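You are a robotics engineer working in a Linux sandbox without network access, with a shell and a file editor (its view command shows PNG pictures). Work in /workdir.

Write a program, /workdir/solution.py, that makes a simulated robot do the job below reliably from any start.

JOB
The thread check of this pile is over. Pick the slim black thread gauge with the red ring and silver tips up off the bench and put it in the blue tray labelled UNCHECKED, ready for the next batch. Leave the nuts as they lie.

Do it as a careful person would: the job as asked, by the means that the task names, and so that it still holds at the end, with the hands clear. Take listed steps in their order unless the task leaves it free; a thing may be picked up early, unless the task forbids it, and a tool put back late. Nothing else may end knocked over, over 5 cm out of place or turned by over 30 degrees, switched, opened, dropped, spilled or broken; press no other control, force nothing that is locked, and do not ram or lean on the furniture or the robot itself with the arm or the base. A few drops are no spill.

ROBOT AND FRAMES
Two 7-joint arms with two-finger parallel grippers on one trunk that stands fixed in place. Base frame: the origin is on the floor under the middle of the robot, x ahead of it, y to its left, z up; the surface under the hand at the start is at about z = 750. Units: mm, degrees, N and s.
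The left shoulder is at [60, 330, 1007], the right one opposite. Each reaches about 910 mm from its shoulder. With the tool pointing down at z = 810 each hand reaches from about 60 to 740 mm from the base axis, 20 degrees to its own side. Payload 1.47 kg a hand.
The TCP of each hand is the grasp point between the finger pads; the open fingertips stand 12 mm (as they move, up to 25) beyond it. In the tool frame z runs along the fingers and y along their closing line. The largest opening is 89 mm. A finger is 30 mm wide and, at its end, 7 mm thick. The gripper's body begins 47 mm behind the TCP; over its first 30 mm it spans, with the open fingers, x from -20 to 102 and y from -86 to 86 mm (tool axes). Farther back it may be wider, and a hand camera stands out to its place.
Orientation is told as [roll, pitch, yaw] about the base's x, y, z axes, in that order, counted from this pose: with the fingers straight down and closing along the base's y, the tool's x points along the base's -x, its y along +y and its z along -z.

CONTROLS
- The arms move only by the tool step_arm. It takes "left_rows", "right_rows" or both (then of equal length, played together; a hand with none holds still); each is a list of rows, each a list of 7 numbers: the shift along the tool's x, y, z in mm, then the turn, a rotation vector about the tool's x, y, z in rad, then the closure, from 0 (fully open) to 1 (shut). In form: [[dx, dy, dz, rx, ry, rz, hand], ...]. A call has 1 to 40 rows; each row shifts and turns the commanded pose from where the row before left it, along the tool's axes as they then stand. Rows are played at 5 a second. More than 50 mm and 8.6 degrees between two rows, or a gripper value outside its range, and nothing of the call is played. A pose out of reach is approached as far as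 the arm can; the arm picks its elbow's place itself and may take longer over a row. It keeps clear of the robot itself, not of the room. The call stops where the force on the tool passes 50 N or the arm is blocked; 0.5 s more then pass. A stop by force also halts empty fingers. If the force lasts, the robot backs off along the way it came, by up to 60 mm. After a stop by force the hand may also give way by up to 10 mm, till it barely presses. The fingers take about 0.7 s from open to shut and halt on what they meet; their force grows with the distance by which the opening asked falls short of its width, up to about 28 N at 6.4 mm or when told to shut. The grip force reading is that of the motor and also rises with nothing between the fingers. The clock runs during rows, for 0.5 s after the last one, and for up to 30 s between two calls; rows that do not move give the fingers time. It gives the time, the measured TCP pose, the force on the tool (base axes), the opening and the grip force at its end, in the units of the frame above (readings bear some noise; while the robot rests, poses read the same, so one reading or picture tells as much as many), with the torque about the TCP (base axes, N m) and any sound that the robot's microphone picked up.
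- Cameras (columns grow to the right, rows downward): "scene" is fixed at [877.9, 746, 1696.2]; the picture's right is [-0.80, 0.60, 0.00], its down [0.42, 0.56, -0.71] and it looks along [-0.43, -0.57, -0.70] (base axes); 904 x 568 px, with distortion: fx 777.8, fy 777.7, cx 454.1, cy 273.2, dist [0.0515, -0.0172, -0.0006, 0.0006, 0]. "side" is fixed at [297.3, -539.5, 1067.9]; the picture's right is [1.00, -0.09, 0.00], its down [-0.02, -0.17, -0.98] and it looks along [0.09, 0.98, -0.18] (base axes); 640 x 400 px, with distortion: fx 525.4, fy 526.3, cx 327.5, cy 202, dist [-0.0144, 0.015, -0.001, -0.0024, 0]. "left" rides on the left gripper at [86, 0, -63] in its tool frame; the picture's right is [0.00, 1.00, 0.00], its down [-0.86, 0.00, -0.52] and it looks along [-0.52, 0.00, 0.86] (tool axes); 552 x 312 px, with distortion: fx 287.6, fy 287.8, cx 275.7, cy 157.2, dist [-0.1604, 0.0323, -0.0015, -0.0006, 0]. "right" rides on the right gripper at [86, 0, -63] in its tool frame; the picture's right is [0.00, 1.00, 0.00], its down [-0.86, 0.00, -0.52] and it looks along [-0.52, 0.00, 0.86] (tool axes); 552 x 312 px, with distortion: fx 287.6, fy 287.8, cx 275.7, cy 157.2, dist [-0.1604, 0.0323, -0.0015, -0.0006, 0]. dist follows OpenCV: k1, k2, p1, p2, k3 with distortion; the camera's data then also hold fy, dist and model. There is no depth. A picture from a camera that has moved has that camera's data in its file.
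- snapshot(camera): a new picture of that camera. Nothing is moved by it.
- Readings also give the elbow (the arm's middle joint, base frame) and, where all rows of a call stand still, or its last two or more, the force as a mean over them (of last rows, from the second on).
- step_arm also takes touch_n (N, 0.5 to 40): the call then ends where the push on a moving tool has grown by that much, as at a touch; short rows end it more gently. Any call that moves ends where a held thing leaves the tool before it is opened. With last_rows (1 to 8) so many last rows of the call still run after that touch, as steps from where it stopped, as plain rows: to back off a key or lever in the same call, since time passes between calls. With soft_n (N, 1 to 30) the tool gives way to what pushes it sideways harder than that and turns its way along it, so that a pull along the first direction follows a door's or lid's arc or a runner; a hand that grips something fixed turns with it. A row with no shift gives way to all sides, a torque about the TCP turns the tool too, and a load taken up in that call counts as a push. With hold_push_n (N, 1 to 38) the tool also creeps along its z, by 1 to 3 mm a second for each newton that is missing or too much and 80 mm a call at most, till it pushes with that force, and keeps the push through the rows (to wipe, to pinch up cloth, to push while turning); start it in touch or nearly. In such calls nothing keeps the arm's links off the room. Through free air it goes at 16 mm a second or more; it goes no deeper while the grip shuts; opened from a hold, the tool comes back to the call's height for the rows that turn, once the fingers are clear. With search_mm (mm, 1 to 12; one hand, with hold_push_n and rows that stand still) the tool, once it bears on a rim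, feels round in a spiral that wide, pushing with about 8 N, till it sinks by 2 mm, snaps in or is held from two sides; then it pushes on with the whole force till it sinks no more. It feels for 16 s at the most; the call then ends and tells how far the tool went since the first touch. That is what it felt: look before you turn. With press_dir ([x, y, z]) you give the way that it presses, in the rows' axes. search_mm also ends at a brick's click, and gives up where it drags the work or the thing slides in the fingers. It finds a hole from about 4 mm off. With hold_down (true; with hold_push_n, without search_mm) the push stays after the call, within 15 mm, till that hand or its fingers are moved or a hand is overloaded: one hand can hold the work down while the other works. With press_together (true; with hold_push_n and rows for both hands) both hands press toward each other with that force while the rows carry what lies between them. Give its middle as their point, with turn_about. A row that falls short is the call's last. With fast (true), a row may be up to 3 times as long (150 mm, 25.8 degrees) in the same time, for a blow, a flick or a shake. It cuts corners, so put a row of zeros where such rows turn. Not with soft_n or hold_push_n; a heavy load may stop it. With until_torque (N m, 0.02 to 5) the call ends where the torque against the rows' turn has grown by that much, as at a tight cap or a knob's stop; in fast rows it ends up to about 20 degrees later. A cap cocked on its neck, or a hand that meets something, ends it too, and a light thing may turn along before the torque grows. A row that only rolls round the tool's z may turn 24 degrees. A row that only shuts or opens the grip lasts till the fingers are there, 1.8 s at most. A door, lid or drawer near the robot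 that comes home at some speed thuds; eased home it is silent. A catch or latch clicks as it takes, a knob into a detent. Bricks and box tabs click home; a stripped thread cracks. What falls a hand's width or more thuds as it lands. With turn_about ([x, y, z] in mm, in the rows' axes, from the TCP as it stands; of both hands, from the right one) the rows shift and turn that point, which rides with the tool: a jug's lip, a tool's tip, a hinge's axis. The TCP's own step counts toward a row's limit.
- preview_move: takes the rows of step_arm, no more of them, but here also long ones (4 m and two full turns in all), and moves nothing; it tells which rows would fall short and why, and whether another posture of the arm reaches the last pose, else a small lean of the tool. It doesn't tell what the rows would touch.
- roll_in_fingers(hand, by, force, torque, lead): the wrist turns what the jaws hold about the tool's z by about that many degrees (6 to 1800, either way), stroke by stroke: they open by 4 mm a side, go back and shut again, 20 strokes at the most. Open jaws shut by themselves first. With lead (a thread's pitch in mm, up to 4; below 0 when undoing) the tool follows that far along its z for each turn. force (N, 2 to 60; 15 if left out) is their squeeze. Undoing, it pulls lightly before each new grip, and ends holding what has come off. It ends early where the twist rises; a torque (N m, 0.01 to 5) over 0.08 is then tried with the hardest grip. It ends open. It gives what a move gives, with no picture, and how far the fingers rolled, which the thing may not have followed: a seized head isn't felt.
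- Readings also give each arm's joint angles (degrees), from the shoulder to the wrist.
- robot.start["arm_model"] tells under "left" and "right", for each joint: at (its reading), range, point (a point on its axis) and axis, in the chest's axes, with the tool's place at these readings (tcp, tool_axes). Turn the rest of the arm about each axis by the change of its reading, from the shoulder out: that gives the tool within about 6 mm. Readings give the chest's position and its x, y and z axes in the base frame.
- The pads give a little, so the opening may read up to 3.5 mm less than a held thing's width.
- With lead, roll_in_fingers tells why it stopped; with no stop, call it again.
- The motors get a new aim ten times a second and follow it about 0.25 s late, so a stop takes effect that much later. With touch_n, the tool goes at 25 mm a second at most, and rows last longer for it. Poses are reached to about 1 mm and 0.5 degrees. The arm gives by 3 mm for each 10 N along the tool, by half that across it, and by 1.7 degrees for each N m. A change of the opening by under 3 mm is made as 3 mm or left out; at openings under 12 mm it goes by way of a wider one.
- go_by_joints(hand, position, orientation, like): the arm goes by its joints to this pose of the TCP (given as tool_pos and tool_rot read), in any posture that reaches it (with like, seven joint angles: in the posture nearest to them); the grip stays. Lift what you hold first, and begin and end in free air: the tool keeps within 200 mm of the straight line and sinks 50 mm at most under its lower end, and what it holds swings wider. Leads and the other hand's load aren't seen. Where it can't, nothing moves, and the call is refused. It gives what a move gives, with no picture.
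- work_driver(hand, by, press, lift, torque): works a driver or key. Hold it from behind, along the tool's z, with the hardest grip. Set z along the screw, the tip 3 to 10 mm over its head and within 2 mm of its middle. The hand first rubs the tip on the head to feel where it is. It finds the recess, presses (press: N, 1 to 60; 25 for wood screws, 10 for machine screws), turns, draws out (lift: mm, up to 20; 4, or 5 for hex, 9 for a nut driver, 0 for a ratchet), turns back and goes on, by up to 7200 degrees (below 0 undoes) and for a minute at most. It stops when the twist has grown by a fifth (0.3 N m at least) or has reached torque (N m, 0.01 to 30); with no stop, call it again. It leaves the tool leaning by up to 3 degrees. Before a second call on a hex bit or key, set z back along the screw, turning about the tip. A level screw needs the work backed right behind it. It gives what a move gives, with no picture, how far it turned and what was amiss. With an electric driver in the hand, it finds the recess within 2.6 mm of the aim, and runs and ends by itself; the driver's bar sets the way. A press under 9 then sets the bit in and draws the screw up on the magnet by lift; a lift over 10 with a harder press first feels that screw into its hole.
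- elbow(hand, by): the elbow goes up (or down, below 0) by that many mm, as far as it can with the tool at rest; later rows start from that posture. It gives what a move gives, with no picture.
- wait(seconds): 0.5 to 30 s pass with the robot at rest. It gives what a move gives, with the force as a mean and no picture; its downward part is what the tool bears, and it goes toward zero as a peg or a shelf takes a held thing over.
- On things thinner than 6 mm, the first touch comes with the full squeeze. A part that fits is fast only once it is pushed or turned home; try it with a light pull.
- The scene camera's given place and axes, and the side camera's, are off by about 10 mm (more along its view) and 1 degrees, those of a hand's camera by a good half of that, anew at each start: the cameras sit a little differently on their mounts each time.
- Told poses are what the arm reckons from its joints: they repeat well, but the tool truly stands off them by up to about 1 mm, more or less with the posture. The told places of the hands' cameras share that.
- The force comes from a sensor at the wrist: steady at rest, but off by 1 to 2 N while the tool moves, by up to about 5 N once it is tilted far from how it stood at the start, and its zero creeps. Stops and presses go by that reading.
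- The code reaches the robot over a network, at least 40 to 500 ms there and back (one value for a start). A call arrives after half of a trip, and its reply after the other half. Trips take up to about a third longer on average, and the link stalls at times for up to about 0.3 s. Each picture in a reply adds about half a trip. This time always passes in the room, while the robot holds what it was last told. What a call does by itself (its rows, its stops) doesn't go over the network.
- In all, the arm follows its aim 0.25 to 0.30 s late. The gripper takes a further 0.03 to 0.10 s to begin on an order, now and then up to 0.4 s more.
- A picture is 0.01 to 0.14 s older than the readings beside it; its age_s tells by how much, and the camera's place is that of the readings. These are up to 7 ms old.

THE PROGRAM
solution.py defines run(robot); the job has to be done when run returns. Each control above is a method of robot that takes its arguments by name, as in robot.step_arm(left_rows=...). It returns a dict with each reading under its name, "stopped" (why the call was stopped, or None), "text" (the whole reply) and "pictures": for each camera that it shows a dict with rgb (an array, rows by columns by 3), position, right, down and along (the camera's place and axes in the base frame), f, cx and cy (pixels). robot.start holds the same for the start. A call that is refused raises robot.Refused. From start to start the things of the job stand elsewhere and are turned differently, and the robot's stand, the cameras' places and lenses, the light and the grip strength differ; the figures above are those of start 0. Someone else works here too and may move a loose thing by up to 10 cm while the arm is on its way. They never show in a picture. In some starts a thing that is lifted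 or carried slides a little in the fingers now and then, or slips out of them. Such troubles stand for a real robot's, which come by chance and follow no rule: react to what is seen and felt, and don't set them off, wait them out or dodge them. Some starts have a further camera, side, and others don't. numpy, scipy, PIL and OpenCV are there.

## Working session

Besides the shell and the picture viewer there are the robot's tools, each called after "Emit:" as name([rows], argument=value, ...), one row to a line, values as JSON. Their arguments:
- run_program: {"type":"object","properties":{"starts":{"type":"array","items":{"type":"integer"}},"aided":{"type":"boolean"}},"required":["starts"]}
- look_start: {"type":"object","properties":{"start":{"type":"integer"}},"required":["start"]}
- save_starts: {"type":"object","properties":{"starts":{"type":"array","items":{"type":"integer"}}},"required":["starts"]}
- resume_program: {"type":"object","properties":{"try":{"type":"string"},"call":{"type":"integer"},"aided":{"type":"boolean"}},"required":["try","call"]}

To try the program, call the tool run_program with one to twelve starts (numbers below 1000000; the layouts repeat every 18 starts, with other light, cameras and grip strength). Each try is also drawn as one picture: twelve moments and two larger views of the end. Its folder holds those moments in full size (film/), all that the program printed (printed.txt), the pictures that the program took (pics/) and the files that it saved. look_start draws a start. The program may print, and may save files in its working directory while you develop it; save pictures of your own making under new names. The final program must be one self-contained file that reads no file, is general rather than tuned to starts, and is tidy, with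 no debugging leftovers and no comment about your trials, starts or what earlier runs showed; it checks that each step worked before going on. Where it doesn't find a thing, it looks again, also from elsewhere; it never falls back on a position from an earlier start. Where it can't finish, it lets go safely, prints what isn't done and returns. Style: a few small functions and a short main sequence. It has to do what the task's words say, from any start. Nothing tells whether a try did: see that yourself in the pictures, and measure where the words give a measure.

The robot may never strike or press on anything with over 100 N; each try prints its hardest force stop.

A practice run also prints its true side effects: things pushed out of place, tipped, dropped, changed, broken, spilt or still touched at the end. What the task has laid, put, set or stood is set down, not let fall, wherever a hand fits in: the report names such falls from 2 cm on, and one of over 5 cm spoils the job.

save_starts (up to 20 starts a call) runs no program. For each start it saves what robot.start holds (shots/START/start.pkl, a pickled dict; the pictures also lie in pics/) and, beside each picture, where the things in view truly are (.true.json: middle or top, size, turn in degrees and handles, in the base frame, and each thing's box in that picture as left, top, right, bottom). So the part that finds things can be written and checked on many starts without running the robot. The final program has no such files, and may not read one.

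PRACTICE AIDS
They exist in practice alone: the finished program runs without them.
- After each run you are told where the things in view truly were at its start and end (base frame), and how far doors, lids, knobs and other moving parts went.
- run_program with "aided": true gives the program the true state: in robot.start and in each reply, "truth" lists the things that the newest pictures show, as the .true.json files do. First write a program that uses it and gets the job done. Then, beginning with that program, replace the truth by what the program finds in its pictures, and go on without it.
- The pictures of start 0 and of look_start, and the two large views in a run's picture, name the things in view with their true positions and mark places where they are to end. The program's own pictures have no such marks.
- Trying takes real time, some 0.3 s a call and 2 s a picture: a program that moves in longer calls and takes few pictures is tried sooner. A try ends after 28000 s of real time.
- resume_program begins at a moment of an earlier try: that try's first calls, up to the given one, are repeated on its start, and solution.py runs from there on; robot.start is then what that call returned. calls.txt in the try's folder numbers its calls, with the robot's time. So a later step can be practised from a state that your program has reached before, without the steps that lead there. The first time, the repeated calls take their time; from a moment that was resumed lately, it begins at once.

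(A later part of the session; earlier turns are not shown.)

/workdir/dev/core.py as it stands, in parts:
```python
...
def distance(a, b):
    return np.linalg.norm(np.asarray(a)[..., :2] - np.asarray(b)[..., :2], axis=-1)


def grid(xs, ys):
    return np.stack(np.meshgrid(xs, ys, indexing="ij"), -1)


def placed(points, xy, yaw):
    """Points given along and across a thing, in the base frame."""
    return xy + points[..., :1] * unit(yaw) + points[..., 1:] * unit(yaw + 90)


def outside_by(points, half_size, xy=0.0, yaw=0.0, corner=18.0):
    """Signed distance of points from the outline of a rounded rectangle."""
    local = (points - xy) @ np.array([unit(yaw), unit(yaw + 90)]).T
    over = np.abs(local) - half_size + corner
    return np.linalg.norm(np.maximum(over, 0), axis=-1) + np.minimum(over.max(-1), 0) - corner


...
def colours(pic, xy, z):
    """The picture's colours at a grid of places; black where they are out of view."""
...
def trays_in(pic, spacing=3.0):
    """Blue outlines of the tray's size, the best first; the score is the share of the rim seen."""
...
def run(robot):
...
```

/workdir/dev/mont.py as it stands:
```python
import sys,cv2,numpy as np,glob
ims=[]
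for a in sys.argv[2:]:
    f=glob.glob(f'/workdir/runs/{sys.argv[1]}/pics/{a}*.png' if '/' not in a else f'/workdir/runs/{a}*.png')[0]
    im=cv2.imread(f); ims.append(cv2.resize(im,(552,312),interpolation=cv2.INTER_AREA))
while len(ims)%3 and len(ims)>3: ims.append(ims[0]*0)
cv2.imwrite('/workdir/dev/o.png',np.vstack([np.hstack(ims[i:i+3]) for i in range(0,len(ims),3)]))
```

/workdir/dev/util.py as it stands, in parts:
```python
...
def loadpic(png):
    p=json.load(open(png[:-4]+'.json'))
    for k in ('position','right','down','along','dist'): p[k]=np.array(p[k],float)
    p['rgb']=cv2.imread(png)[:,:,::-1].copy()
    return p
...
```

View /workdir/runs/015_start1083/film.png

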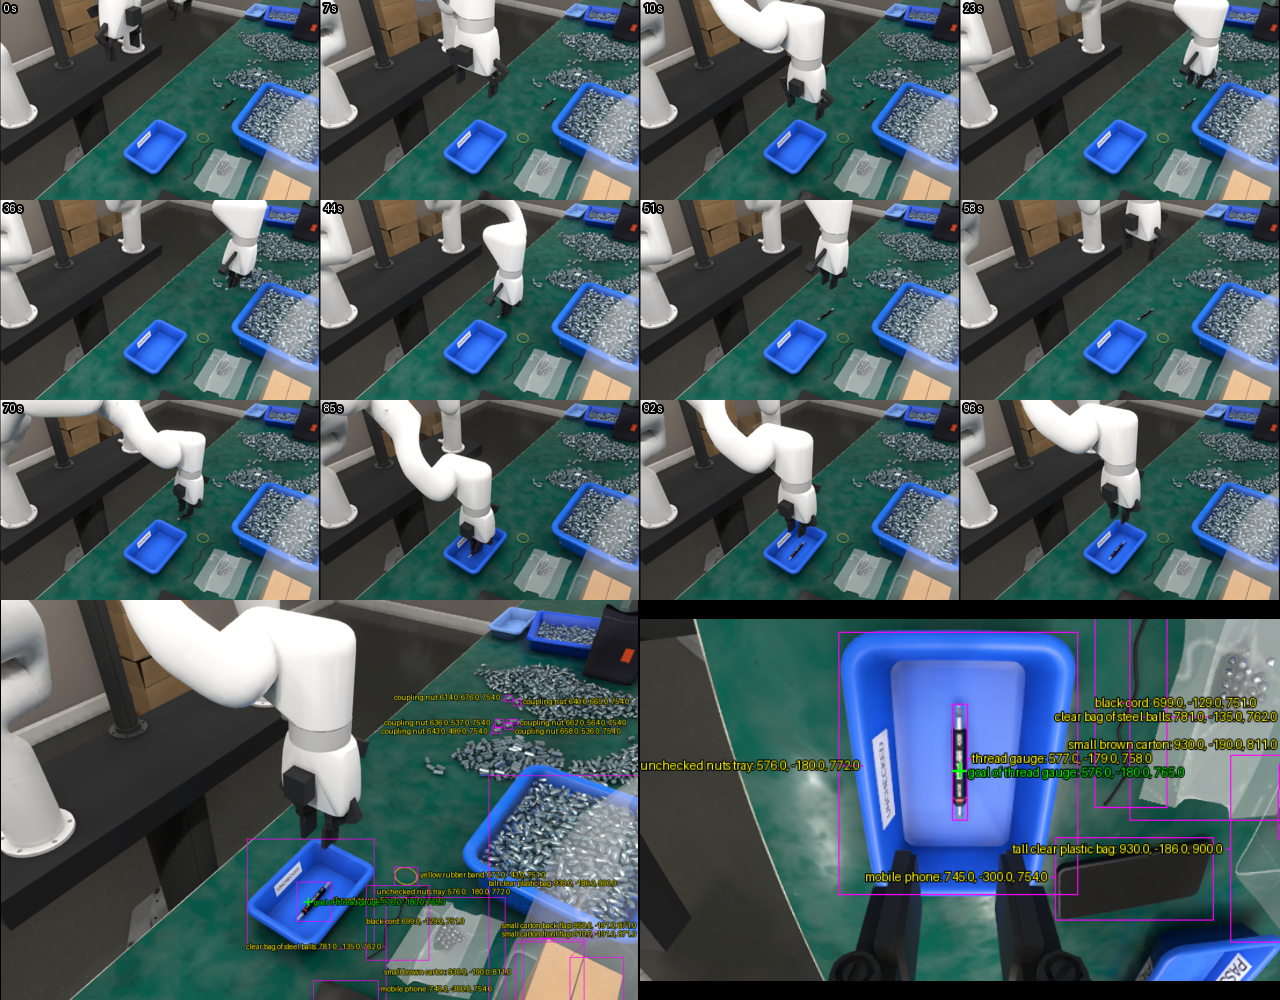

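Emit:
run_program(starts=[2712,2893,3074,3255,3436,3617,540021,612026,720047,810069,900005,990096])

```text
start 2712: the program ran to its end; ended at 46 s after 34 calls; force stops 0; side effects: none; picture: runs/016_start2712/film.png
truly, at the start (base frame, mm): thread gauge middle [626.0, 173.0, 754.0], turned 168.0 degrees; unchecked nuts tray middle [438.0, -8.0, 772.0], turned 174.0 degrees; coupling nut middle [512.0, 284.0, 754.0], turned 38.0 degrees; coupling nut middle [528.0, 265.0, 754.0], turned 75.0 degrees; coupling nut middle [548.0, 258.0, 755.0], turned 110.0 degrees; coupling nut middle [546.0, 276.0, 754.0], turned 82.0 degrees; yellow rubber band middle [622.0, -43.0, 751.0]; coupling nut middle [551.0, 336.0, 754.0], turned 174.0 degrees; coupling nut middle [566.0, 335.0, 754.0], turned 33.0 degrees
truly, at the end (base frame, mm): thread gauge middle [441.0, -11.0, 758.0], turned -96.0 degrees; unchecked nuts tray middle [438.0, -8.0, 772.0], turned 174.0 degrees; yellow rubber band middle [622.0, -43.0, 751.0]; black cord middle [649.0, -129.0, 751.0]; coupling nut middle [548.0, 258.0, 755.0], turned 110.0 degrees; coupling nut middle [528.0, 265.0, 754.0], turned 75.0 degrees; coupling nut middle [512.0, 284.0, 754.0], turned 38.0 degrees; coupling nut middle [546.0, 276.0, 754.0], turned 82.0 degrees; clear bag of steel balls middle [731.0, -134.0, 762.0]; coupling nut middle [591.0, 312.0, 754.0], turned 30.0 degrees; coupling nut middle [580.0, 326.0, 755.0], turned 145.0 degrees; coupling nut middle [551.0, 336.0, 754.0], turned 174.0 degrees; coupling nut middle [566.0, 335.0, 754.0], turned 33.0 degrees; coupling nut middle [631.0, 307.0, 755.0], turned 128.0 degrees; reject tray middle [690.0, -670.0, 772.0],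 turned -90.0 degrees; coupling nut middle [609.0, 322.0, 755.0], turned 10.0 degrees
The gauge lies in the UNCHECKED tray.

start 2893: the program ran to its end; ended at 88 s after 56 calls; force stops 0; side effects: none; picture: runs/016_start2893/film.png
truly, at the start (base frame, mm): thread gauge middle [626.0, 73.0, 754.0], turned 168.0 degrees; unchecked nuts tray middle [515.0, -234.0, 772.0], turned 105.0 degrees; coupling nut middle [512.0, 184.0, 754.0], turned 38.0 degrees; coupling nut middle [528.0, 165.0, 754.0], turned 75.0 degrees; coupling nut middle [548.0, 158.0, 755.0], turned 110.0 degrees; coupling nut middle [546.0, 176.0, 754.0], turned 82.0 degrees; coupling nut middle [551.0, 236.0, 754.0], turned 174.0 degrees; coupling nut middle [566.0, 235.0, 754.0], turned 33.0 degrees; coupling nut middle [554.0, 257.0, 754.0], turned 29.0 degrees; coupling nut middle [580.0, 226.0, 755.0], turned 145.0 degrees; yellow rubber band middle [622.0, -143.0, 751.0]; coupling nut middle [572.0, 257.0, 763.0], turned -35.0 degrees; coupling nut middle [591.0, 212.0, 754.0], turned 30.0 degrees; black cord middle [649.0, -229.0, 751.0]; coupling nut middle [567.0, 255.0, 755.0], turned 34.0 degrees; coupling nut middle [597.0, 229.0, 754.0], turned -171.0 degrees
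truly, at the end (base frame, mm): thread gauge middle [515.0, -235.0, 758.0], turned -165.0 degrees; unchecked nuts tray middle [515.0, -234.0, 772.0], turned 105.0 degrees; black cord middle [649.0, -229.0, 751.0]; yellow rubber band middle [622.0, -143.0, 751.0]; clear bag of steel balls middle [731.0, -235.0, 762.0]; mobile phone middle [695.0, -400.0, 754.0], turned -80.0 degrees; coupling nut middle [590.0, 565.0, 754.0], turned -141.0 degrees; small carton front flap middle [860.0, -291.0, 871.0], turned to -0.0 degrees (shut 0.0, open 170.0); tall clear plastic bag middle [880.0, -286.0, 900.0]; coupling nut middle [586.0, 437.0, 754.0], turned -136.0 degrees; coupling nut middle [611.0, 464.0, 754.0], turned 135.0 degrees; small brown carton middle [880.0, -290.0, 811.0], turned -90.0 degrees; coupling nut middle [628.0, 468.0, 754.0], turned 171.0 degrees; coupling nut middle [608.0, 436.0, 754.0], turned 162.0 degrees; small carton back flap middle [900.0, -291.0, 871.0], turned to -0.0 degrees (shut 0.0, open 170.0); coupling nut middle [593.0, 399.0, 754.0], turned 157.0 degrees
truly, parts that move: small carton front flap turns from 0 (shut) to 170 (open) degrees: -0 at the start, -0 to -0 on the way, -0 at the end; small carton back flap turns from 0 (shut) to 170 (open) degrees: -0 at the start, -0 to -0 on the way, -0 at the end
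The gauge lies in the UNCHECKED tray.

start 3074: the program ran to its end; ended at 64 s after 42 calls; force stops 0; side effects: none; picture: runs/016_start3074/film.png
truly, at the start (base frame, mm): thread gauge middle [676.0, 173.0, 754.0], turned 168.0 degrees; unchecked nuts tray middle [515.0, -91.0, 772.0], turned 45.0 degrees; coupling nut middle [562.0, 284.0, 754.0], turned 38.0 degrees; coupling nut middle [578.0, 265.0, 754.0], turned 75.0 degrees; coupling nut middle [598.0, 258.0, 755.0], turned 110.0 degrees; coupling nut middle [596.0, 276.0, 754.0], turned 82.0 degrees; coupling nut middle [601.0, 336.0, 754.0], turned 174.0 degrees; coupling nut middle [604.0, 357.0, 754.0], turned 29.0 degrees; coupling nut middle [616.0, 335.0, 754.0], turned 33.0 degrees; coupling nut middle [622.0, 357.0, 763.0], turned -35.0 degrees; coupling nut middle [630.0, 326.0, 755.0], turned 145.0 degrees; coupling nut middle [617.0, 355.0, 755.0], turned 34.0 degrees; coupling nut middle [641.0, 312.0, 754.0], turned 30.0 degrees; coupling nut middle [616.0, 378.0, 754.0], turned 5.0 degrees; coupling nut middle [636.0, 349.0, 754.0], turned -135.0 degrees; coupling nut middle [647.0, 329.0, 754.0], turned -171.0 degrees
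truly, at the end (base frame, mm): thread gauge middle [513.0, -77.0, 758.0], turned -45.0 degrees; unchecked nuts tray middle [515.0, -91.0, 772.0], turned 45.0 degrees; yellow rubber band middle [672.0, -43.0, 751.0]; black cord middle [699.0, -129.0, 751.0]; clear bag of steel balls middle [781.0, -135.0, 762.0]; mobile phone middle [745.0, -300.0, 754.0], turned -80.0 degrees; coupling nut middle [598.0, 258.0, 755.0], turned 110.0 degrees; coupling nut middle [578.0, 265.0, 754.0], turned 75.0 degrees; coupling nut middle [596.0, 276.0, 754.0], turned 82.0 degrees; coupling nut middle [562.0, 284.0, 754.0], turned 38.0 degrees; small carton front flap middle [910.0, -191.0, 871.0], turned to -0.0 degrees (shut 0.0, open 170.0); parts basket middle [878.0, 117.0, 793.0], turned -93.0 degrees; tall clear plastic bag middle [930.0, -186.0, 900.0]; coupling nut middle [641.0, 312.0, 754.0], turned 30.0 degrees; reject tray middle [740.0, -670.0, 772.0], turned -90.0 degrees; small brown carton middle [930.0, -190.0, 811.0], turned -90.0 degrees
truly, parts that move: small carton front flap turns from 0 (shut) to 170 (open) degrees: -0 at the start, -0 to -0 on the way, -0 at the end; small carton back flap turns from 0 (shut) to 170 (open) degrees: -0 at the start, -0 to -0 on the way, -0 at the end
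The gauge lies in the UNCHECKED tray.

start 3255: the program ran to its end; ended at 90 s after 60 calls; force stops 0; side effects: none; picture: runs/016_start3255/film.png
truly, at the start (base frame, mm): thread gauge middle [676.0, 73.0, 754.0], turned 168.0 degrees; unchecked nuts tray middle [523.0, -274.0, 772.0], turned 84.0 degrees; coupling nut middle [562.0, 184.0, 754.0], turned 38.0 degrees; coupling nut middle [578.0, 165.0, 754.0], turned 75.0 degrees; coupling nut middle [598.0, 158.0, 755.0], turned 110.0 degrees; coupling nut middle [596.0, 176.0, 754.0], turned 82.0 degrees; coupling nut middle [601.0, 236.0, 754.0], turned 174.0 degrees; coupling nut middle [616.0, 235.0, 754.0], turned 33.0 degrees; coupling nut middle [604.0, 257.0, 754.0], turned 29.0 degrees; coupling nut middle [622.0, 257.0, 763.0], turned -35.0 degrees; coupling nut middle [630.0, 226.0, 755.0], turned 145.0 degrees; coupling nut middle [641.0, 212.0, 754.0], turned 30.0 degrees; coupling nut middle [617.0, 255.0, 755.0], turned 34.0 degrees; coupling nut middle [647.0, 229.0, 754.0], turned -171.0 degrees; coupling nut middle [636.0, 249.0, 754.0], turned -135.0 degrees; coupling nut middle [616.0, 278.0, 754.0], turned 5.0 degrees
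truly, at the end (base frame, mm): thread gauge middle [522.0, -273.0, 758.0], turned 174.0 degrees; unchecked nuts tray middle [523.0, -274.0, 772.0], turned 84.0 degrees; black cord middle [699.0, -229.0, 751.0]; yellow rubber band middle [672.0, -143.0, 751.0]; mobile phone middle [745.0, -400.0, 754.0], turned -80.0 degrees; clear bag of steel balls middle [781.0, -235.0, 762.0]; coupling nut middle [614.0, 576.0, 754.0], turned 170.0 degrees; coupling nut middle [640.0, 565.0, 754.0], turned -141.0 degrees; small carton front flap middle [910.0, -291.0, 871.0], turned to -0.0 degrees (shut 0.0, open 170.0); coupling nut middle [636.0, 437.0, 754.0], turned -136.0 degrees; coupling nut middle [661.0, 464.0, 754.0], turned 135.0 degrees; tall clear plastic bag middle [930.0, -286.0, 900.0]; coupling nut middle [658.0, 436.0, 754.0], turned 162.0 degrees; coupling nut middle [678.0, 468.0, 754.0], turned 171.0 degrees; coupling nut middle [643.0, 399.0, 754.0], turned 157.0 degrees; small brown carton middle [930.0, -290.0, 811.0], turned -90.0 degrees
truly, parts that move: small carton front flap turns from 0 (shut) to 170 (open) degrees: -0 at the start, -0 to -0 on the way, -0 at the end
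The gauge lies in the UNCHECKED tray.

start 3436: the program ran to its end; ended at 54 s after 36 calls; force stops 0; side effects: none; picture: runs/016_start3436/film.png
truly, at the start (base frame, mm): thread gauge middle [626.0, 173.0, 754.0], turned 168.0 degrees; unchecked nuts tray middle [440.0, -60.0, 772.0], turned 12.0 degrees; coupling nut middle [512.0, 284.0, 754.0], turned 38.0 degrees; coupling nut middle [528.0, 265.0, 754.0], turned 75.0 degrees; coupling nut middle [548.0, 258.0, 755.0], turned 110.0 degrees; coupling nut middle [546.0, 276.0, 754.0], turned 82.0 degrees; coupling nut middle [551.0, 336.0, 754.0], turned 174.0 degrees; coupling nut middle [566.0, 335.0, 754.0], turned 33.0 degrees; coupling nut middle [580.0, 326.0, 755.0], turned 145.0 degrees; coupling nut middle [591.0, 312.0, 754.0], turned 30.0 degrees; coupling nut middle [554.0, 357.0, 754.0], turned 29.0 degrees; coupling nut middle [572.0, 357.0, 763.0], turned -35.0 degrees; coupling nut middle [567.0, 355.0, 755.0], turned 34.0 degrees; coupling nut middle [597.0, 329.0, 754.0], turned -171.0 degrees; coupling nut middle [607.0, 341.0, 763.0], turned 34.0 degrees; coupling nut middle [586.0, 349.0, 754.0], turned -135.0 degrees
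truly, at the end (base frame, mm): thread gauge middle [438.0, -60.0, 758.0], turned 103.0 degrees; unchecked nuts tray middle [440.0, -60.0, 772.0], turned 12.0 degrees; yellow rubber band middle [622.0, -43.0, 751.0]; black cord middle [649.0, -129.0, 751.0]; clear bag of steel balls middle [731.0, -135.0, 762.0]; coupling nut middle [548.0, 258.0, 755.0], turned 110.0 degrees; coupling nut middle [528.0, 265.0, 754.0], turned 75.0 degrees; coupling nut middle [512.0, 284.0, 754.0], turned 38.0 degrees; coupling nut middle [546.0, 276.0, 754.0], turned 82.0 degrees; mobile phone middle [695.0, -300.0, 754.0], turned -80.0 degrees; reject tray middle [690.0, -670.0, 772.0], turned -90.0 degrees; coupling nut middle [591.0, 312.0, 754.0], turned 30.0 degrees; coupling nut middle [580.0, 326.0, 755.0], turned 145.0 degrees; coupling nut middle [551.0, 336.0, 754.0], turned 174.0 degrees; parts basket middle [828.0, 117.0, 793.0], turned -93.0 degrees; coupling nut middle [631.0, 306.0, 755.0], turned 128.0 degrees
The gauge lies in the UNCHECKED tray.

start 3617: the program ran to its end; ended at 61 s after 36 calls; force stops 0; side effects: none; picture: runs/016_start3617/film.png
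truly, at the start (base frame, mm): thread gauge middle [626.0, 173.0, 754.0], turned 168.0 degrees; unchecked nuts tray middle [465.0, -146.0, 772.0], turned -79.0 degrees; black cord middle [649.0, -129.0, 751.0]; yellow rubber band middle [622.0, -43.0, 751.0]; coupling nut middle [512.0, 284.0, 754.0], turned 38.0 degrees; coupling nut middle [528.0, 265.0, 754.0], turned 75.0 degrees; coupling nut middle [548.0, 258.0, 755.0], turned 110.0 degrees; coupling nut middle [546.0, 276.0, 754.0], turned 82.0 degrees; clear bag of steel balls middle [731.0, -135.0, 762.0]; mobile phone middle [695.0, -300.0, 754.0], turned -80.0 degrees; coupling nut middle [551.0, 336.0, 754.0], turned 174.0 degrees; coupling nut middle [566.0, 335.0, 754.0], turned 33.0 degrees; coupling nut middle [580.0, 326.0, 755.0], turned 145.0 degrees; coupling nut middle [591.0, 312.0, 754.0], turned 30.0 degrees; coupling nut middle [554.0, 357.0, 754.0], turned 29.0 degrees; coupling nut middle [572.0, 357.0, 763.0], turned -35.0 degrees
truly, at the end (base frame, mm): thread gauge middle [463.0, -149.0, 758.0], turned -168.0 degrees; unchecked nuts tray middle [465.0, -146.0, 772.0], turned -79.0 degrees; black cord middle [649.0, -129.0, 751.0]; yellow rubber band middle [622.0, -43.0, 751.0]; clear bag of steel balls middle [731.0, -135.0, 762.0]; mobile phone middle [695.0, -300.0, 754.0], turned -80.0 degrees; coupling nut middle [564.0, 676.0, 754.0], turned 170.0 degrees; coupling nut middle [586.0, 537.0, 754.0], turned -136.0 degrees; coupling nut middle [590.0, 665.0, 754.0], turned -141.0 degrees; coupling nut middle [612.0, 564.0, 754.0], turned 135.0 degrees; coupling nut middle [593.0, 499.0, 754.0], turned 157.0 degrees; coupling nut middle [608.0, 536.0, 754.0], turned 162.0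 degrees; coupling nut middle [628.0, 568.0, 754.0], turned 171.0 degrees; coupling nut middle [588.0, 432.0, 755.0], turned 44.0 degrees; coupling nut middle [562.0, 404.0, 755.0], turned -25.0 degrees; coupling nut middle [607.0, 448.0, 754.0], turned -40.0 degrees
truly, parts that move: small carton front flap turns from 0 (shut) to 170 (open) degrees: -0 at the start, -0 to -0 on the way, -0 at the end; small carton back flap turns from 0 (shut) to 170 (open) degrees: -0 at the start, -0 to -0 on the way, -0 at the end
The gauge lies in the UNCHECKED tray.

start 540021: the program ran to its end; ended at 106 s after 56 calls; force stops 0; side effects: none; picture: runs/016_start540021/film.png
truly, at the start (base frame, mm): thread gauge middle [676.0, 173.0, 754.0], turned 168.0 degrees; unchecked nuts tray middle [576.0, -180.0, 772.0], turned 89.0 degrees; coupling nut middle [562.0, 284.0, 754.0], turned 38.0 degrees; coupling nut middle [578.0, 265.0, 754.0], turned 75.0 degrees; coupling nut middle [598.0, 258.0, 755.0], turned 110.0 degrees; coupling nut middle [596.0, 276.0, 754.0], turned 82.0 degrees; coupling nut middle [601.0, 336.0, 754.0], turned 174.0 degrees; coupling nut middle [616.0, 335.0, 754.0], turned 33.0 degrees; coupling nut middle [630.0, 326.0, 755.0], turned 145.0 degrees; coupling nut middle [641.0, 312.0, 754.0], turned 30.0 degrees; coupling nut middle [604.0, 357.0, 754.0], turned 29.0 degrees; black cord middle [699.0, -129.0, 751.0]; coupling nut middle [622.0, 357.0, 763.0], turned -35.0 degrees; coupling nut middle [617.0, 355.0, 755.0], turned 34.0 degrees; yellow rubber band middle [672.0, -43.0, 751.0]; coupling nut middle [647.0, 329.0, 754.0], turned -171.0 degrees
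truly, at the end (base frame, mm): thread gauge middle [577.0, -172.0, 758.0], turned -180.0 degrees; unchecked nuts tray middle [576.0, -180.0, 772.0], turned 89.0 degrees; black cord middle [699.0, -129.0, 751.0]; yellow rubber band middle [672.0, -43.0, 751.0]; clear bag of steel balls middle [781.0, -135.0, 762.0]; mobile phone middle [745.0, -300.0, 754.0], turned -80.0 degrees; small carton front flap middle [910.0, -191.0, 871.0], turned to -0.0 degrees (shut 0.0, open 170.0); tall clear plastic bag middle [930.0, -186.0, 900.0]; coupling nut middle [614.0, 676.0, 754.0], turned 170.0 degrees; small brown carton middle [930.0, -190.0, 811.0], turned -90.0 degrees; coupling nut middle [636.0, 537.0, 754.0], turned -136.0 degrees; small carton back flap middle [950.0, -191.0, 871.0], turned to -0.0 degrees (shut 0.0, open 170.0); coupling nut middle [640.0, 665.0, 754.0], turned -141.0 degrees; coupling nut middle [643.0, 499.0, 754.0], turned 157.0 degrees; coupling nut middle [662.0, 564.0, 754.0], turned 135.0 degrees; coupling nut middle [658.0, 536.0, 754.0], turned 162.0 degrees
truly, parts that move: small carton front flap turns from 0 (shut) to 170 (open) degrees: -0 at the start, -0 to -0 on the way, -0 at the end; small carton back flap turns from 0 (shut) to 170 (open) degrees: -0 at the start, -0 to -0 on the way, -0 at the end
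The gauge lies in the UNCHECKED tray.

start 612026: the program ran to its end; ended at 102 s after 58 calls; force stops 0; side effects: none; picture: runs/016_start612026/film.png
truly, at the start (base frame, mm): thread gauge middle [626.0, 123.0, 754.0], turned 168.0 degrees; unchecked nuts tray middle [449.0, -291.0, 772.0], turned -18.0 degrees; coupling nut middle [512.0, 234.0, 754.0], turned 38.0 degrees; coupling nut middle [528.0, 215.0, 754.0], turned 75.0 degrees; coupling nut middle [548.0, 208.0, 755.0], turned 110.0 degrees; coupling nut middle [546.0, 226.0, 754.0], turned 82.0 degrees; coupling nut middle [551.0, 286.0, 754.0], turned 174.0 degrees; coupling nut middle [566.0, 285.0, 754.0], turned 33.0 degrees; coupling nut middle [580.0, 276.0, 755.0], turned 145.0 degrees; coupling nut middle [591.0, 262.0, 754.0], turned 30.0 degrees; black cord middle [649.0, -179.0, 751.0]; coupling nut middle [554.0, 307.0, 754.0], turned 29.0 degrees; coupling nut middle [572.0, 307.0, 763.0], turned -35.0 degrees; coupling nut middle [567.0, 305.0, 755.0], turned 34.0 degrees; coupling nut middle [597.0, 279.0, 754.0], turned -171.0 degrees
truly, at the end (base frame, mm): thread gauge middle [453.0, -292.0, 758.0], turned 72.0 degrees; unchecked nuts tray middle [449.0, -291.0, 772.0], turned -18.0 degrees; black cord middle [649.0, -179.0, 751.0]; mobile phone middle [695.0, -350.0, 754.0], turned -80.0 degrees; yellow rubber band middle [622.0, -93.0, 751.0]; coupling nut middle [564.0, 626.0, 754.0], turned 170.0 degrees; clear bag of steel balls middle [731.0, -185.0, 762.0]; coupling nut middle [590.0, 615.0, 754.0], turned -141.0 degrees; coupling nut middle [586.0, 487.0, 754.0], turned -136.0 degrees; coupling nut middle [612.0, 514.0, 754.0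], turned 135.0 degrees; coupling nut middle [608.0, 486.0, 754.0], turned 162.0 degrees; coupling nut middle [593.0, 449.0, 754.0], turned 157.0 degrees; coupling nut middle [562.0, 354.0, 755.0], turned -25.0 degrees; small carton front flap middle [860.0, -241.0, 871.0], turned to -0.0 degrees (shut 0.0, open 170.0); coupling nut middle [590.0, 334.0, 764.0], turned 137.0 degrees; coupling nut middle [622.0, 363.0, 754.0], turned 145.0 degrees
truly, parts that move: small carton front flap turns from 0 (shut) to 170 (open) degrees: -0 at the start, -0 to -0 on the way, -0 at the end
The gauge lies in the UNCHECKED tray.

start 720047: the program ran to its end; ended at 94 s after 56 calls; force stops 0; side effects: none; picture: runs/016_start720047/film.png
truly, at the start (base frame, mm): thread gauge middle [676.0, 123.0, 754.0], turned 168.0 degrees; unchecked nuts tray middle [479.0, -257.0, 772.0], turned -91.0 degrees; coupling nut middle [562.0, 234.0, 754.0], turned 38.0 degrees; coupling nut middle [578.0, 215.0, 754.0], turned 75.0 degrees; coupling nut middle [598.0, 208.0, 755.0], turned 110.0 degrees; coupling nut middle [596.0, 226.0, 754.0], turned 82.0 degrees; coupling nut middle [601.0, 286.0, 754.0], turned 174.0 degrees; coupling nut middle [616.0, 285.0, 754.0], turned 33.0 degrees; coupling nut middle [604.0, 307.0, 754.0], turned 29.0 degrees; coupling nut middle [630.0, 276.0, 755.0], turned 145.0 degrees; coupling nut middle [622.0, 307.0, 763.0], turned -35.0 degrees; coupling nut middle [641.0, 262.0, 754.0], turned 30.0 degrees; coupling nut middle [617.0, 305.0, 755.0], turned 34.0 degrees; coupling nut middle [647.0, 279.0, 754.0], turned -171.0 degrees; coupling nut middle [636.0, 299.0, 754.0], turned -135.0 degrees; coupling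 nut middle [616.0, 328.0, 754.0], turned 5.0 degrees
truly, at the end (base frame, mm): thread gauge middle [479.0, -254.0, 758.0], turned -180.0 degrees; unchecked nuts tray middle [479.0, -257.0, 772.0], turned -91.0 degrees; black cord middle [699.0, -179.0, 751.0]; yellow rubber band middle [672.0, -93.0, 751.0]; mobile phone middle [745.0, -350.0, 754.0], turned -80.0 degrees; clear bag of steel balls middle [781.0, -185.0, 762.0]; small carton front flap middle [910.0, -241.0, 871.0], turned to -0.0 degrees (shut 0.0, open 170.0); tall clear plastic bag middle [930.0, -236.0, 900.0]
truly, parts that move: small carton front flap turns from 0 (shut) to 170 (open) degrees: -0 at the start, -0 to -0 on the way, -0 at the end
The gauge lies in the UNCHECKED tray.

start 810069: the program ran to its end; ended at 114 s after 62 calls; force stops 0; side effects: none; picture: runs/016_start810069/film.png
truly, at the start (base frame, mm): thread gauge middle [676.0, 73.0, 754.0], turned 168.0 degrees; unchecked nuts tray middle [523.0, -274.0, 772.0], turned 84.0 degrees; coupling nut middle [562.0, 184.0, 754.0], turned 38.0 degrees; coupling nut middle [578.0, 165.0, 754.0], turned 75.0 degrees; coupling nut middle [598.0, 158.0, 755.0], turned 110.0 degrees; coupling nut middle [596.0, 176.0, 754.0], turned 82.0 degrees; yellow rubber band middle [672.0, -143.0, 751.0]; coupling nut middle [601.0, 236.0, 754.0], turned 174.0 degrees; black cord middle [699.0, -229.0, 751.0]; coupling nut middle [616.0, 235.0, 754.0], turned 33.0 degrees; coupling nut middle [604.0, 257.0, 754.0], turned 29.0 degrees; coupling nut middle [622.0, 257.0, 763.0], turned -35.0 degrees; coupling nut middle [630.0, 226.0, 755.0], turned 145.0 degrees; coupling nut middle [617.0,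 255.0, 755.0], turned 34.0 degrees; coupling nut middle [641.0, 212.0, 754.0], turned 30.0 degrees
truly, at the end (base frame, mm): thread gauge middle [523.0, -268.0, 758.0], turned 172.0 degrees; unchecked nuts tray middle [523.0, -274.0, 772.0], turned 84.0 degrees; black cord middle [699.0, -229.0, 751.0]; yellow rubber band middle [672.0, -143.0, 751.0]; mobile phone middle [745.0, -400.0, 754.0], turned -80.0 degrees; clear bag of steel balls middle [781.0, -235.0, 762.0]; coupling nut middle [614.0, 576.0, 754.0], turned 170.0 degrees; coupling nut middle [640.0, 565.0, 754.0], turned -141.0 degrees; small carton front flap middle [910.0, -291.0, 871.0], turned to -0.0 degrees (shut 0.0, open 170.0); coupling nut middle [636.0, 437.0, 754.0], turned -136.0 degrees; coupling nut middle [661.0, 464.0, 754.0], turned 135.0 degrees; tall clear plastic bag middle [930.0, -286.0, 900.0]; coupling nut middle [658.0, 436.0, 754.0], turned 162.0 degrees; coupling nut middle [678.0, 468.0, 754.0], turned 171.0 degrees; coupling nut middle [643.0, 399.0, 754.0], turned 157.0 degrees; small brown carton middle [930.0, -290.0, 811.0], turned -90.0 degrees
truly, parts that move: small carton front flap turns from 0 (shut) to 170 (open) degrees: -0 at the start, -0 to -0 on the way, -0 at the end
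The gauge lies in the UNCHECKED tray.

start 900005: the program ran to its end; ended at 51 s after 36 calls; force stops 0; side effects: none; picture: runs/016_start900005/film.png
truly, at the start (base frame, mm): thread gauge middle [676.0, 123.0, 754.0], turned 168.0 degrees; unchecked nuts tray middle [560.0, -62.0, 772.0], turned -79.0 degrees; coupling nut middle [562.0, 234.0, 754.0], turned 38.0 degrees; coupling nut middle [578.0, 215.0, 754.0], turned 75.0 degrees; coupling nut middle [596.0, 226.0, 754.0], turned 82.0 degrees; coupling nut middle [598.0, 208.0, 755.0], turned 110.0 degrees; coupling nut middle [601.0, 286.0, 754.0], turned 174.0 degrees; coupling nut middle [604.0, 307.0, 754.0], turned 29.0 degrees; coupling nut middle [616.0, 285.0, 754.0], turned 33.0 degrees; coupling nut middle [622.0, 307.0, 763.0], turned -35.0 degrees; coupling nut middle [617.0, 305.0, 755.0], turned 34.0 degrees; coupling nut middle [630.0, 276.0, 755.0], turned 145.0 degrees; coupling nut middle [616.0, 328.0, 754.0], turned 5.0 degrees; coupling nut middle [641.0, 262.0, 754.0], turned 30.0 degrees; coupling nut middle [636.0, 299.0, 754.0], turned -135.0 degrees; coupling nut middle [612.0, 354.0, 755.0], turned -25.0 degrees
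truly, at the end (base frame, mm): thread gauge middle [559.0, -61.0, 758.0], turned -168.0 degrees; unchecked nuts tray middle [560.0, -62.0, 772.0], turned -79.0 degrees; yellow rubber band middle [672.0, -93.0, 751.0]; black cord middle [699.0, -179.0, 751.0]; clear bag of steel balls middle [781.0, -185.0, 762.0]; coupling nut middle [598.0, 208.0, 755.0], turned 110.0 degrees; coupling nut middle [578.0, 215.0, 754.0], turned 75.0 degrees; coupling nut middle [596.0, 226.0, 754.0], turned 82.0 degrees; coupling nut middle [562.0, 234.0, 754.0], turned 38.0 degrees; parts basket middle [878.0, 67.0, 793.0], turned -93.0 degrees; mobile phone middle [745.0, -350.0, 754.0], turned -80.0 degrees; coupling nut middle [641.0, 262.0, 754.0], turned 30.0 degrees; coupling nut middle [681.0, 256.0, 755.0], turned 128.0 degrees; coupling nut middle [630.0, 276.0, 755.0], turned 145.0 degrees; coupling nut middle [659.0, 271.0, 755.0], turned 10.0 degrees; coupling nut middle [601.0, 286.0, 754.0], turned 174.0 degrees
The gauge lies in the UNCHECKED tray.

start 990096: the program ran to its end; ended at 56 s after 34 calls; force stops 0; side effects: none; picture: runs/016_start990096/film.png
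truly, at the start (base frame, mm): thread gauge middle [676.0, 123.0, 754.0], turned 168.0 degrees; unchecked nuts tray middle [522.0, -69.0, 772.0], turned -21.0 degrees; coupling nut middle [562.0, 234.0, 754.0], turned 38.0 degrees; coupling nut middle [578.0, 215.0, 754.0], turned 75.0 degrees; coupling nut middle [598.0, 208.0, 755.0], turned 110.0 degrees; coupling nut middle [596.0, 226.0, 754.0], turned 82.0 degrees; coupling nut middle [601.0, 286.0, 754.0], turned 174.0 degrees; coupling nut middle [616.0, 285.0, 754.0], turned 33.0 degrees; coupling nut middle [604.0, 307.0, 754.0], turned 29.0 degrees; coupling nut middle [622.0, 307.0, 763.0], turned -35.0 degrees; coupling nut middle [630.0, 276.0, 755.0], turned 145.0 degrees; coupling nut middle [617.0, 305.0, 755.0], turned 34.0 degrees; coupling nut middle [641.0, 262.0, 754.0], turned 30.0 degrees; coupling nut middle [636.0, 299.0, 754.0], turned -135.0 degrees; coupling nut middle [647.0, 279.0, 754.0], turned -171.0 degrees; coupling nut middle [616.0, 328.0, 754.0], turned 5.0 degrees
truly, at the end (base frame, mm): thread gauge middle [521.0, -71.0, 758.0], turned -111.0 degrees; unchecked nuts tray middle [522.0, -69.0, 772.0], turned -21.0 degrees; yellow rubber band middle [672.0, -93.0, 751.0]; black cord middle [699.0, -179.0, 751.0]; coupling nut middle [598.0, 208.0, 755.0], turned 110.0 degrees; coupling nut middle [578.0, 215.0, 754.0], turned 75.0 degrees; coupling nut middle [562.0, 234.0, 754.0], turned 38.0 degrees; coupling nut middle [596.0, 226.0, 754.0], turned 82.0 degrees; clear bag of steel balls middle [781.0, -185.0, 762.0]; coupling nut middle [641.0, 262.0, 754.0], turned 30.0 degrees; coupling nut middle [630.0, 276.0, 755.0], turned 145.0 degrees; coupling nut middle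 [601.0, 286.0, 754.0], turned 174.0 degrees; coupling nut middle [681.0, 256.0, 755.0], turned 128.0 degrees; coupling nut middle [616.0, 285.0, 754.0], turned 33.0 degrees; coupling nut middle [659.0, 271.0, 755.0], turned 10.0 degrees; coupling nut middle [647.0, 279.0, 754.0], turned -171.0 degrees
The gauge lies in the UNCHECKED tray.
```

```bash
cd /workdir && cut -c1-150 runs/016_start3074/calls.txt | head -50; ls runs/016_start3074; for d in runs/015_* runs/016_*; do echo -n "$(basename $d):$(grep -c touch_n $d/calls.txt) "; done; echo; ls runs/016_start3074/pics | grep png | tr '\n' ' '; md5sum solution.py dev/core.py
```

```text
1 0.1 s snapshot
2 0.2 s snapshot
3 0.4 s snapshot
4 4.1 s go_by_joints
5 7.3 s go_by_joints
6 8.6 s step_arm
7 8.7 s snapshot
8 9.2 s snapshot
9 9.4 s snapshot
10 9.5 s snapshot
11 12.4 s go_by_joints
12 15.1 s go_by_joints
13 16.7 s step_arm
14 16.8 s snapshot
15 19.4 s step_arm
16 19.5 s snapshot
17 20.6 s step_arm
18 25.4 s step_arm
19 27.6 s step_arm
20 29.7 s step_arm
21 31.3 s step_arm
22 35.8 s step_arm
23 35.8 s snapshot
24 39.5 s step_arm
25 39.6 s snapshot
26 41.6 s step_arm
27 41.7 s snapshot
28 45.2 s step_arm
29 45.3 s snapshot
30 46.9 s step_arm
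31 46.9 s snapshot
32 49.5 s step_arm
33 54.1 s step_arm
34 56.1 s step_arm
35 58.4 s step_arm
36 60.2 s step_arm
37 61.4 s step_arm
38 61.5 s snapshot
39 61.7 s snapshot
40 61.8 s snapshot
41 64.0 s step_arm
42 64.1 s snapshot
calls.txt
film
film.png
pics
printed.txt
solution.py
015_start1083:0 015_start1264:0 015_start1445:0 015_start1626:0 015_start1807:0 015_start1988:0 015_start2169:0 015_start2350:0 015_start2531:0 015_start540:0 015_start721:0 015_start902:0 016_start2712:0 016_start2893:0 016_start3074:0 016_start3255:0 016_start3436:0 016_start3617:0 016_start540021:0 016_start612026:0 016_start720047:0 016_start810069:0 016_start900005:0 016_start990096:0 
000_left.png 000_right.png 000_scene.png 000_side.png 001_scene.png 002_left.png 003_right.png 008_right.png 009_scene.png 010_left.png 011_right.png 016_left.png 018_left.png 028_left.png 030_left.png 033_left.png 035_left.png 038_left.png 047_scene.png 048_left.png 049_right.png 051_left.png 01ce5350fad7ff8d0da23d23b09dc963  solution.py
01ce5350fad7ff8d0da23d23b09dc963  dev/core.py
```

View /workdir/runs/016_start3074/film.png

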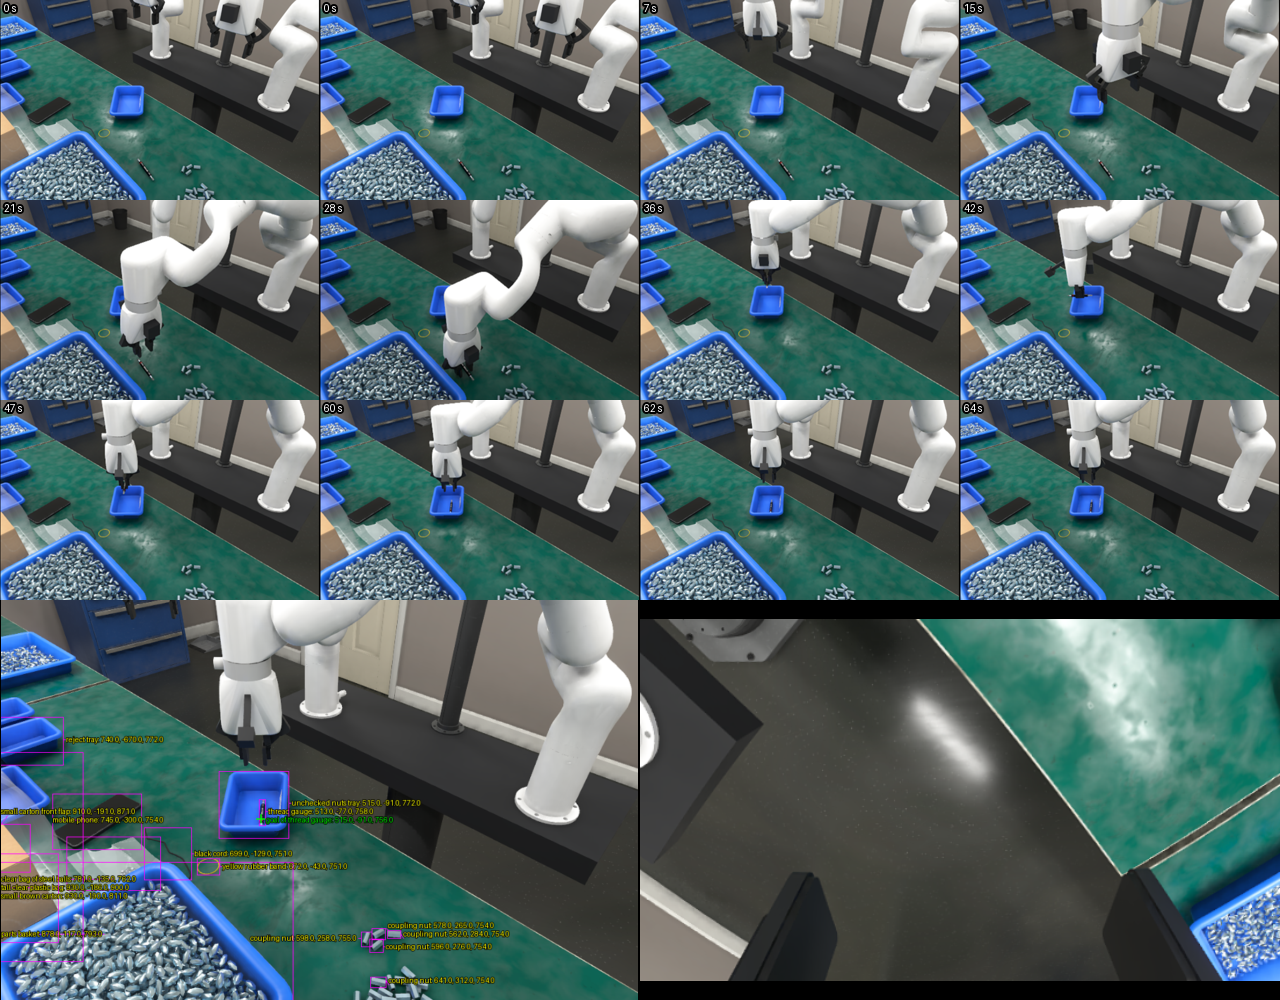

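```bash
cd /workdir && python dev/mont.py 016_start3074 028 030 033 035 038 051 && python - <<'E'
import sys,glob; sys.path.insert(0,'dev')
from util import loadpic
import core as V, numpy as np
for i in '008 028 030 033 035 038 051'.split():
    p=loadpic(glob.glob(f'runs/016_start3074/pics/{i}*.png')[0])
    print(i,p['position'].round(),[(round(float(t.score),2),t.xy.tolist(),int(t.yaw)) for t in V.trays_in(p)])
E
```

```text
008 [607.   5. 972.] [(0.7, [518.0, -91.0], 45)]
028 [ 425. -184.  932.] [(0.45, [476.0, -100.0], 135)]
030 [ 569. -193.  931.] [(0.48, [533.0, -40.0], 135), (0.47, [509.0, -106.0], 45)]
033 [ 626. -133.  932.] [(0.44, [524.0, -91.0], 45), (0.42, [458.0, -115.0], 135)]
035 [617.   2. 931.] [(0.46, [527.0, -55.0], 135)]
038 [610.   2. 974.] [(0.53, [518.0, -82.0], 45)]
051 [579. -18. 974.] [(0.47, [512.0, -100.0], 57)]
```

View /workdir/dev/o.png

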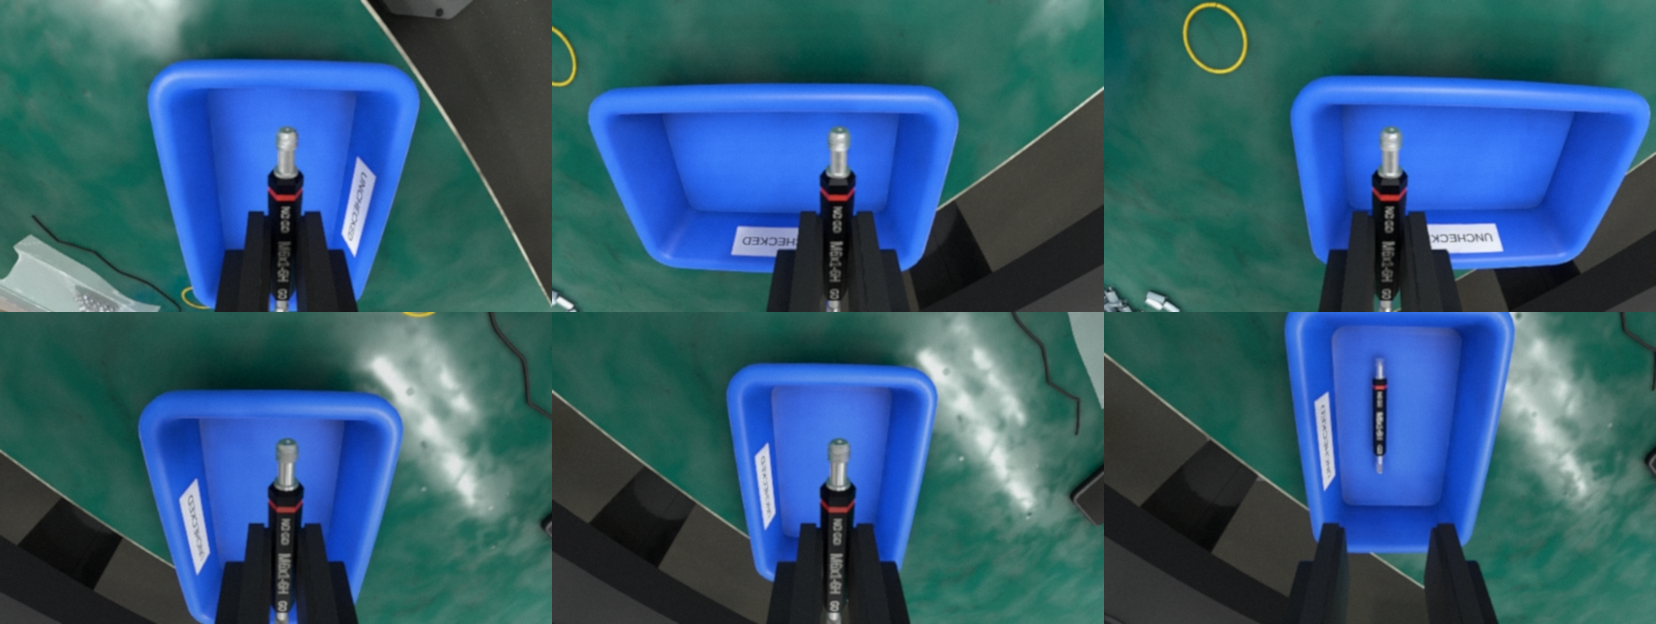

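```bash
cd /workdir && python - <<'E'
import sys,glob; sys.path.insert(0,'dev')
from util import loadpic
import core as V, numpy as np, cv2
ims=[]
for i in '028 030 033 035 038 051'.split():
    p=loadpic(glob.glob(f'runs/016_start3074/pics/{i}*.png')[0])
    cells=V.placed(V.grid(np.arange(-130,130,1.),np.arange(-130,130,1.)),np.array([515,-91.]),45)
    rgb=V.colours(p,cells,V.RIM_Z)
    e=abs(V.outside_by(cells,V.TRAY_RIM,np.array([515,-91.]),45))<0.6
    rgb[e]=255,0,0
    ims.append(rgb[...,::-1].astype(np.uint8))
    out=[]
    for z in (780,785,790,795,800,805,810):
        V.RIM_Z=z; t=V.trays_in(p); out.append((z,round(float(t[0].score),2),t[0].xy.tolist(),int(t[0].yaw)) if t else None)
    V.RIM_Z=790; print(i,out)
cv2.imwrite('dev/o.png',np.hstack(ims))
E
```

```text
028 [(780, 0.54, [521.0, -103.0], 42), (785, 0.49, [521.0, -103.0], 45), (790, 0.45, [476.0, -100.0], 135), (795, 0.47, [503.0, -91.0], 45), (800, 0.56, [506.0, -94.0], 45), (805, 0.7, [506.0, -97.0], 45), (810, 0.75, [506.0, -97.0], 45)]
030 [(780, 0.5, [554.0, -49.0], 132), (785, 0.5, [536.0, -37.0], 135), (790, 0.48, [533.0, -40.0], 135), (795, 0.48, [530.0, -88.0], 45), (800, 0.52, [524.0, -91.0], 48), (805, 0.69, [521.0, -97.0], 48), (810, 0.83, [521.0, -100.0], 45)]
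033 [(780, 0.48, [524.0, -88.0], 45), (785, 0.46, [524.0, -91.0], 45), (790, 0.44, [524.0, -91.0], 45), (795, 0.44, [524.0, -94.0], 45), (800, 0.5, [518.0, -94.0], 39), (805, 0.67, [518.0, -100.0], 42), (810, 0.8, [521.0, -100.0], 42)]
035 [(780, 0.53, [530.0, -100.0], 45), (785, 0.5, [530.0, -100.0], 45), (790, 0.46, [527.0, -55.0], 135), (795, 0.46, [518.0, -82.0], 42), (800, 0.54, [521.0, -85.0], 42), (805, 0.63, [524.0, -85.0], 45), (810, 0.65, [524.0, -85.0], 45)]
038 [(780, 0.58, [530.0, -100.0], 45), (785, 0.53, [530.0, -97.0], 45), (790, 0.53, [518.0, -82.0], 45), (795, 0.57, [521.0, -85.0], 42), (800, 0.64, [524.0, -85.0], 42), (805, 0.73, [524.0, -85.0], 45), (810, 0.78, [524.0, -85.0], 45)]
051 [(780, 0.54, [512.0, -121.0], 45), (785, 0.49, [515.0, -115.0], 45), (790, 0.47, [512.0, -100.0], 57), (795, 0.53, [515.0, -97.0], 51), (800, 0.65, [518.0, -94.0], 45), (805, 0.72, [518.0, -91.0], 45), (810, 0.71, [521.0, -88.0], 45)]
```

View /workdir/dev/o.png

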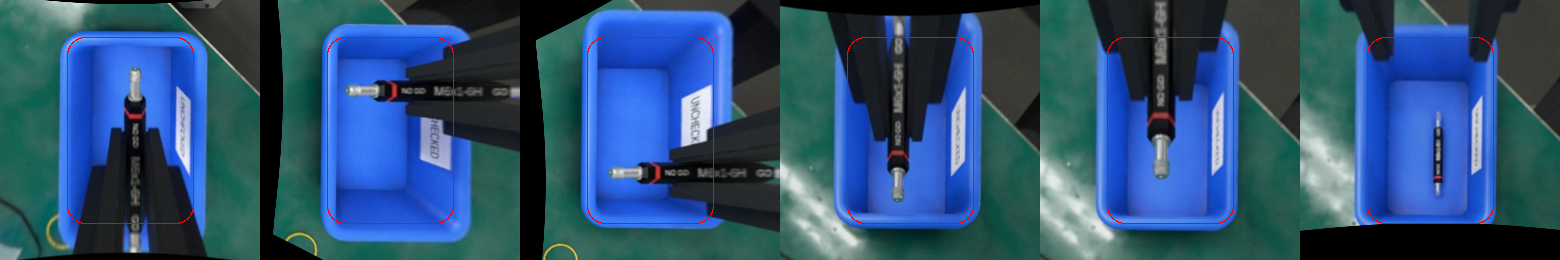

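```bash
cd /workdir && cat > dev/t12.py <<'E'
import sys,glob; sys.path.insert(0,'dev')
from util import loadpic
import numpy as np, core as V, cv2
from multiprocessing import Pool
cv2.setNumThreads(1)
def job(run):
    out={}
    for side in ('left','right'):
        fs=[f for f in sorted(glob.glob(run+f'/pics/*_{side}.png'))]
        for f in fs:
            p=loadpic(f)
            if not 960<p['position'][2]<985: continue
            fw=p['along'][:2]/np.linalg.norm(p['along'][:2]); aim=p['position'][:2]+131*fw
            if not [t for t in V.trays_in(p) if V.distance(t.xy,aim)<30]: continue
            S=[]
            for s in range(-28,29,4):
                t=[t for t in V.trays_in(dict(p,position=p['position']+s*p['along'])) if V.distance(t.xy,aim)<60]
                S.append((round(float(t[0].score),2) if t else 0,s))
            out[side]=(max(S)[1],max(S)[0],S[7][0]); break
    return run[5:],out
R=Pool(2).map(job,sorted(glob.glob('runs/01[56]_*')+glob.glob('runs/00[67]_*')))
v=[x[0] for r,o in R for x in o.values()]
print(sorted(v),np.mean(v),np.std(v))
print([(r,o) for r,o in R if any(abs(x[0])>=12 for x in o.values())])
E
time python dev/t12.py
```

```text
[-8, -8, -8, -8, -8, -8, -4, -4, -4, -4, 0, 0, 0, 0, 0, 0, 0, 0, 4, 4, 4, 4, 4, 4, 4, 4, 4, 4, 4, 4, 8, 8, 12, 12, 12, 12, 12, 12, 16, 16, 16, 16, 16, 24] 4.0 7.954415583355403
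[('006_start30', {'right': (12, 0.97, 0.78)}), ('007_start1009', {'right': (12, 0.95, 0.77)}), ('007_start4012', {'right': (16, 0.94, 0.59)}), ('007_start8017', {'right': (12, 0.95, 0.8)}), ('015_start2169', {'right': (16, 0.97, 0.68)}), ('015_start2531', {'right': (12, 0.99, 0.84)}), ('016_start3074', {'left': (24, 0.77, 0.53), 'right': (16, 0.96, 0.7)}), ('016_start3617', {'right': (12, 0.97, 0.78)}), ('016_start540021', {'right': (16, 0.98, 0.7)}), ('016_start612026', {'right': (12, 0.97, 0.77)}), ('016_start810069', {'right': (16, 0.97, 0.65)})]
real	2m55.842s
user	5m6.603s
sys	0m12.936s
```

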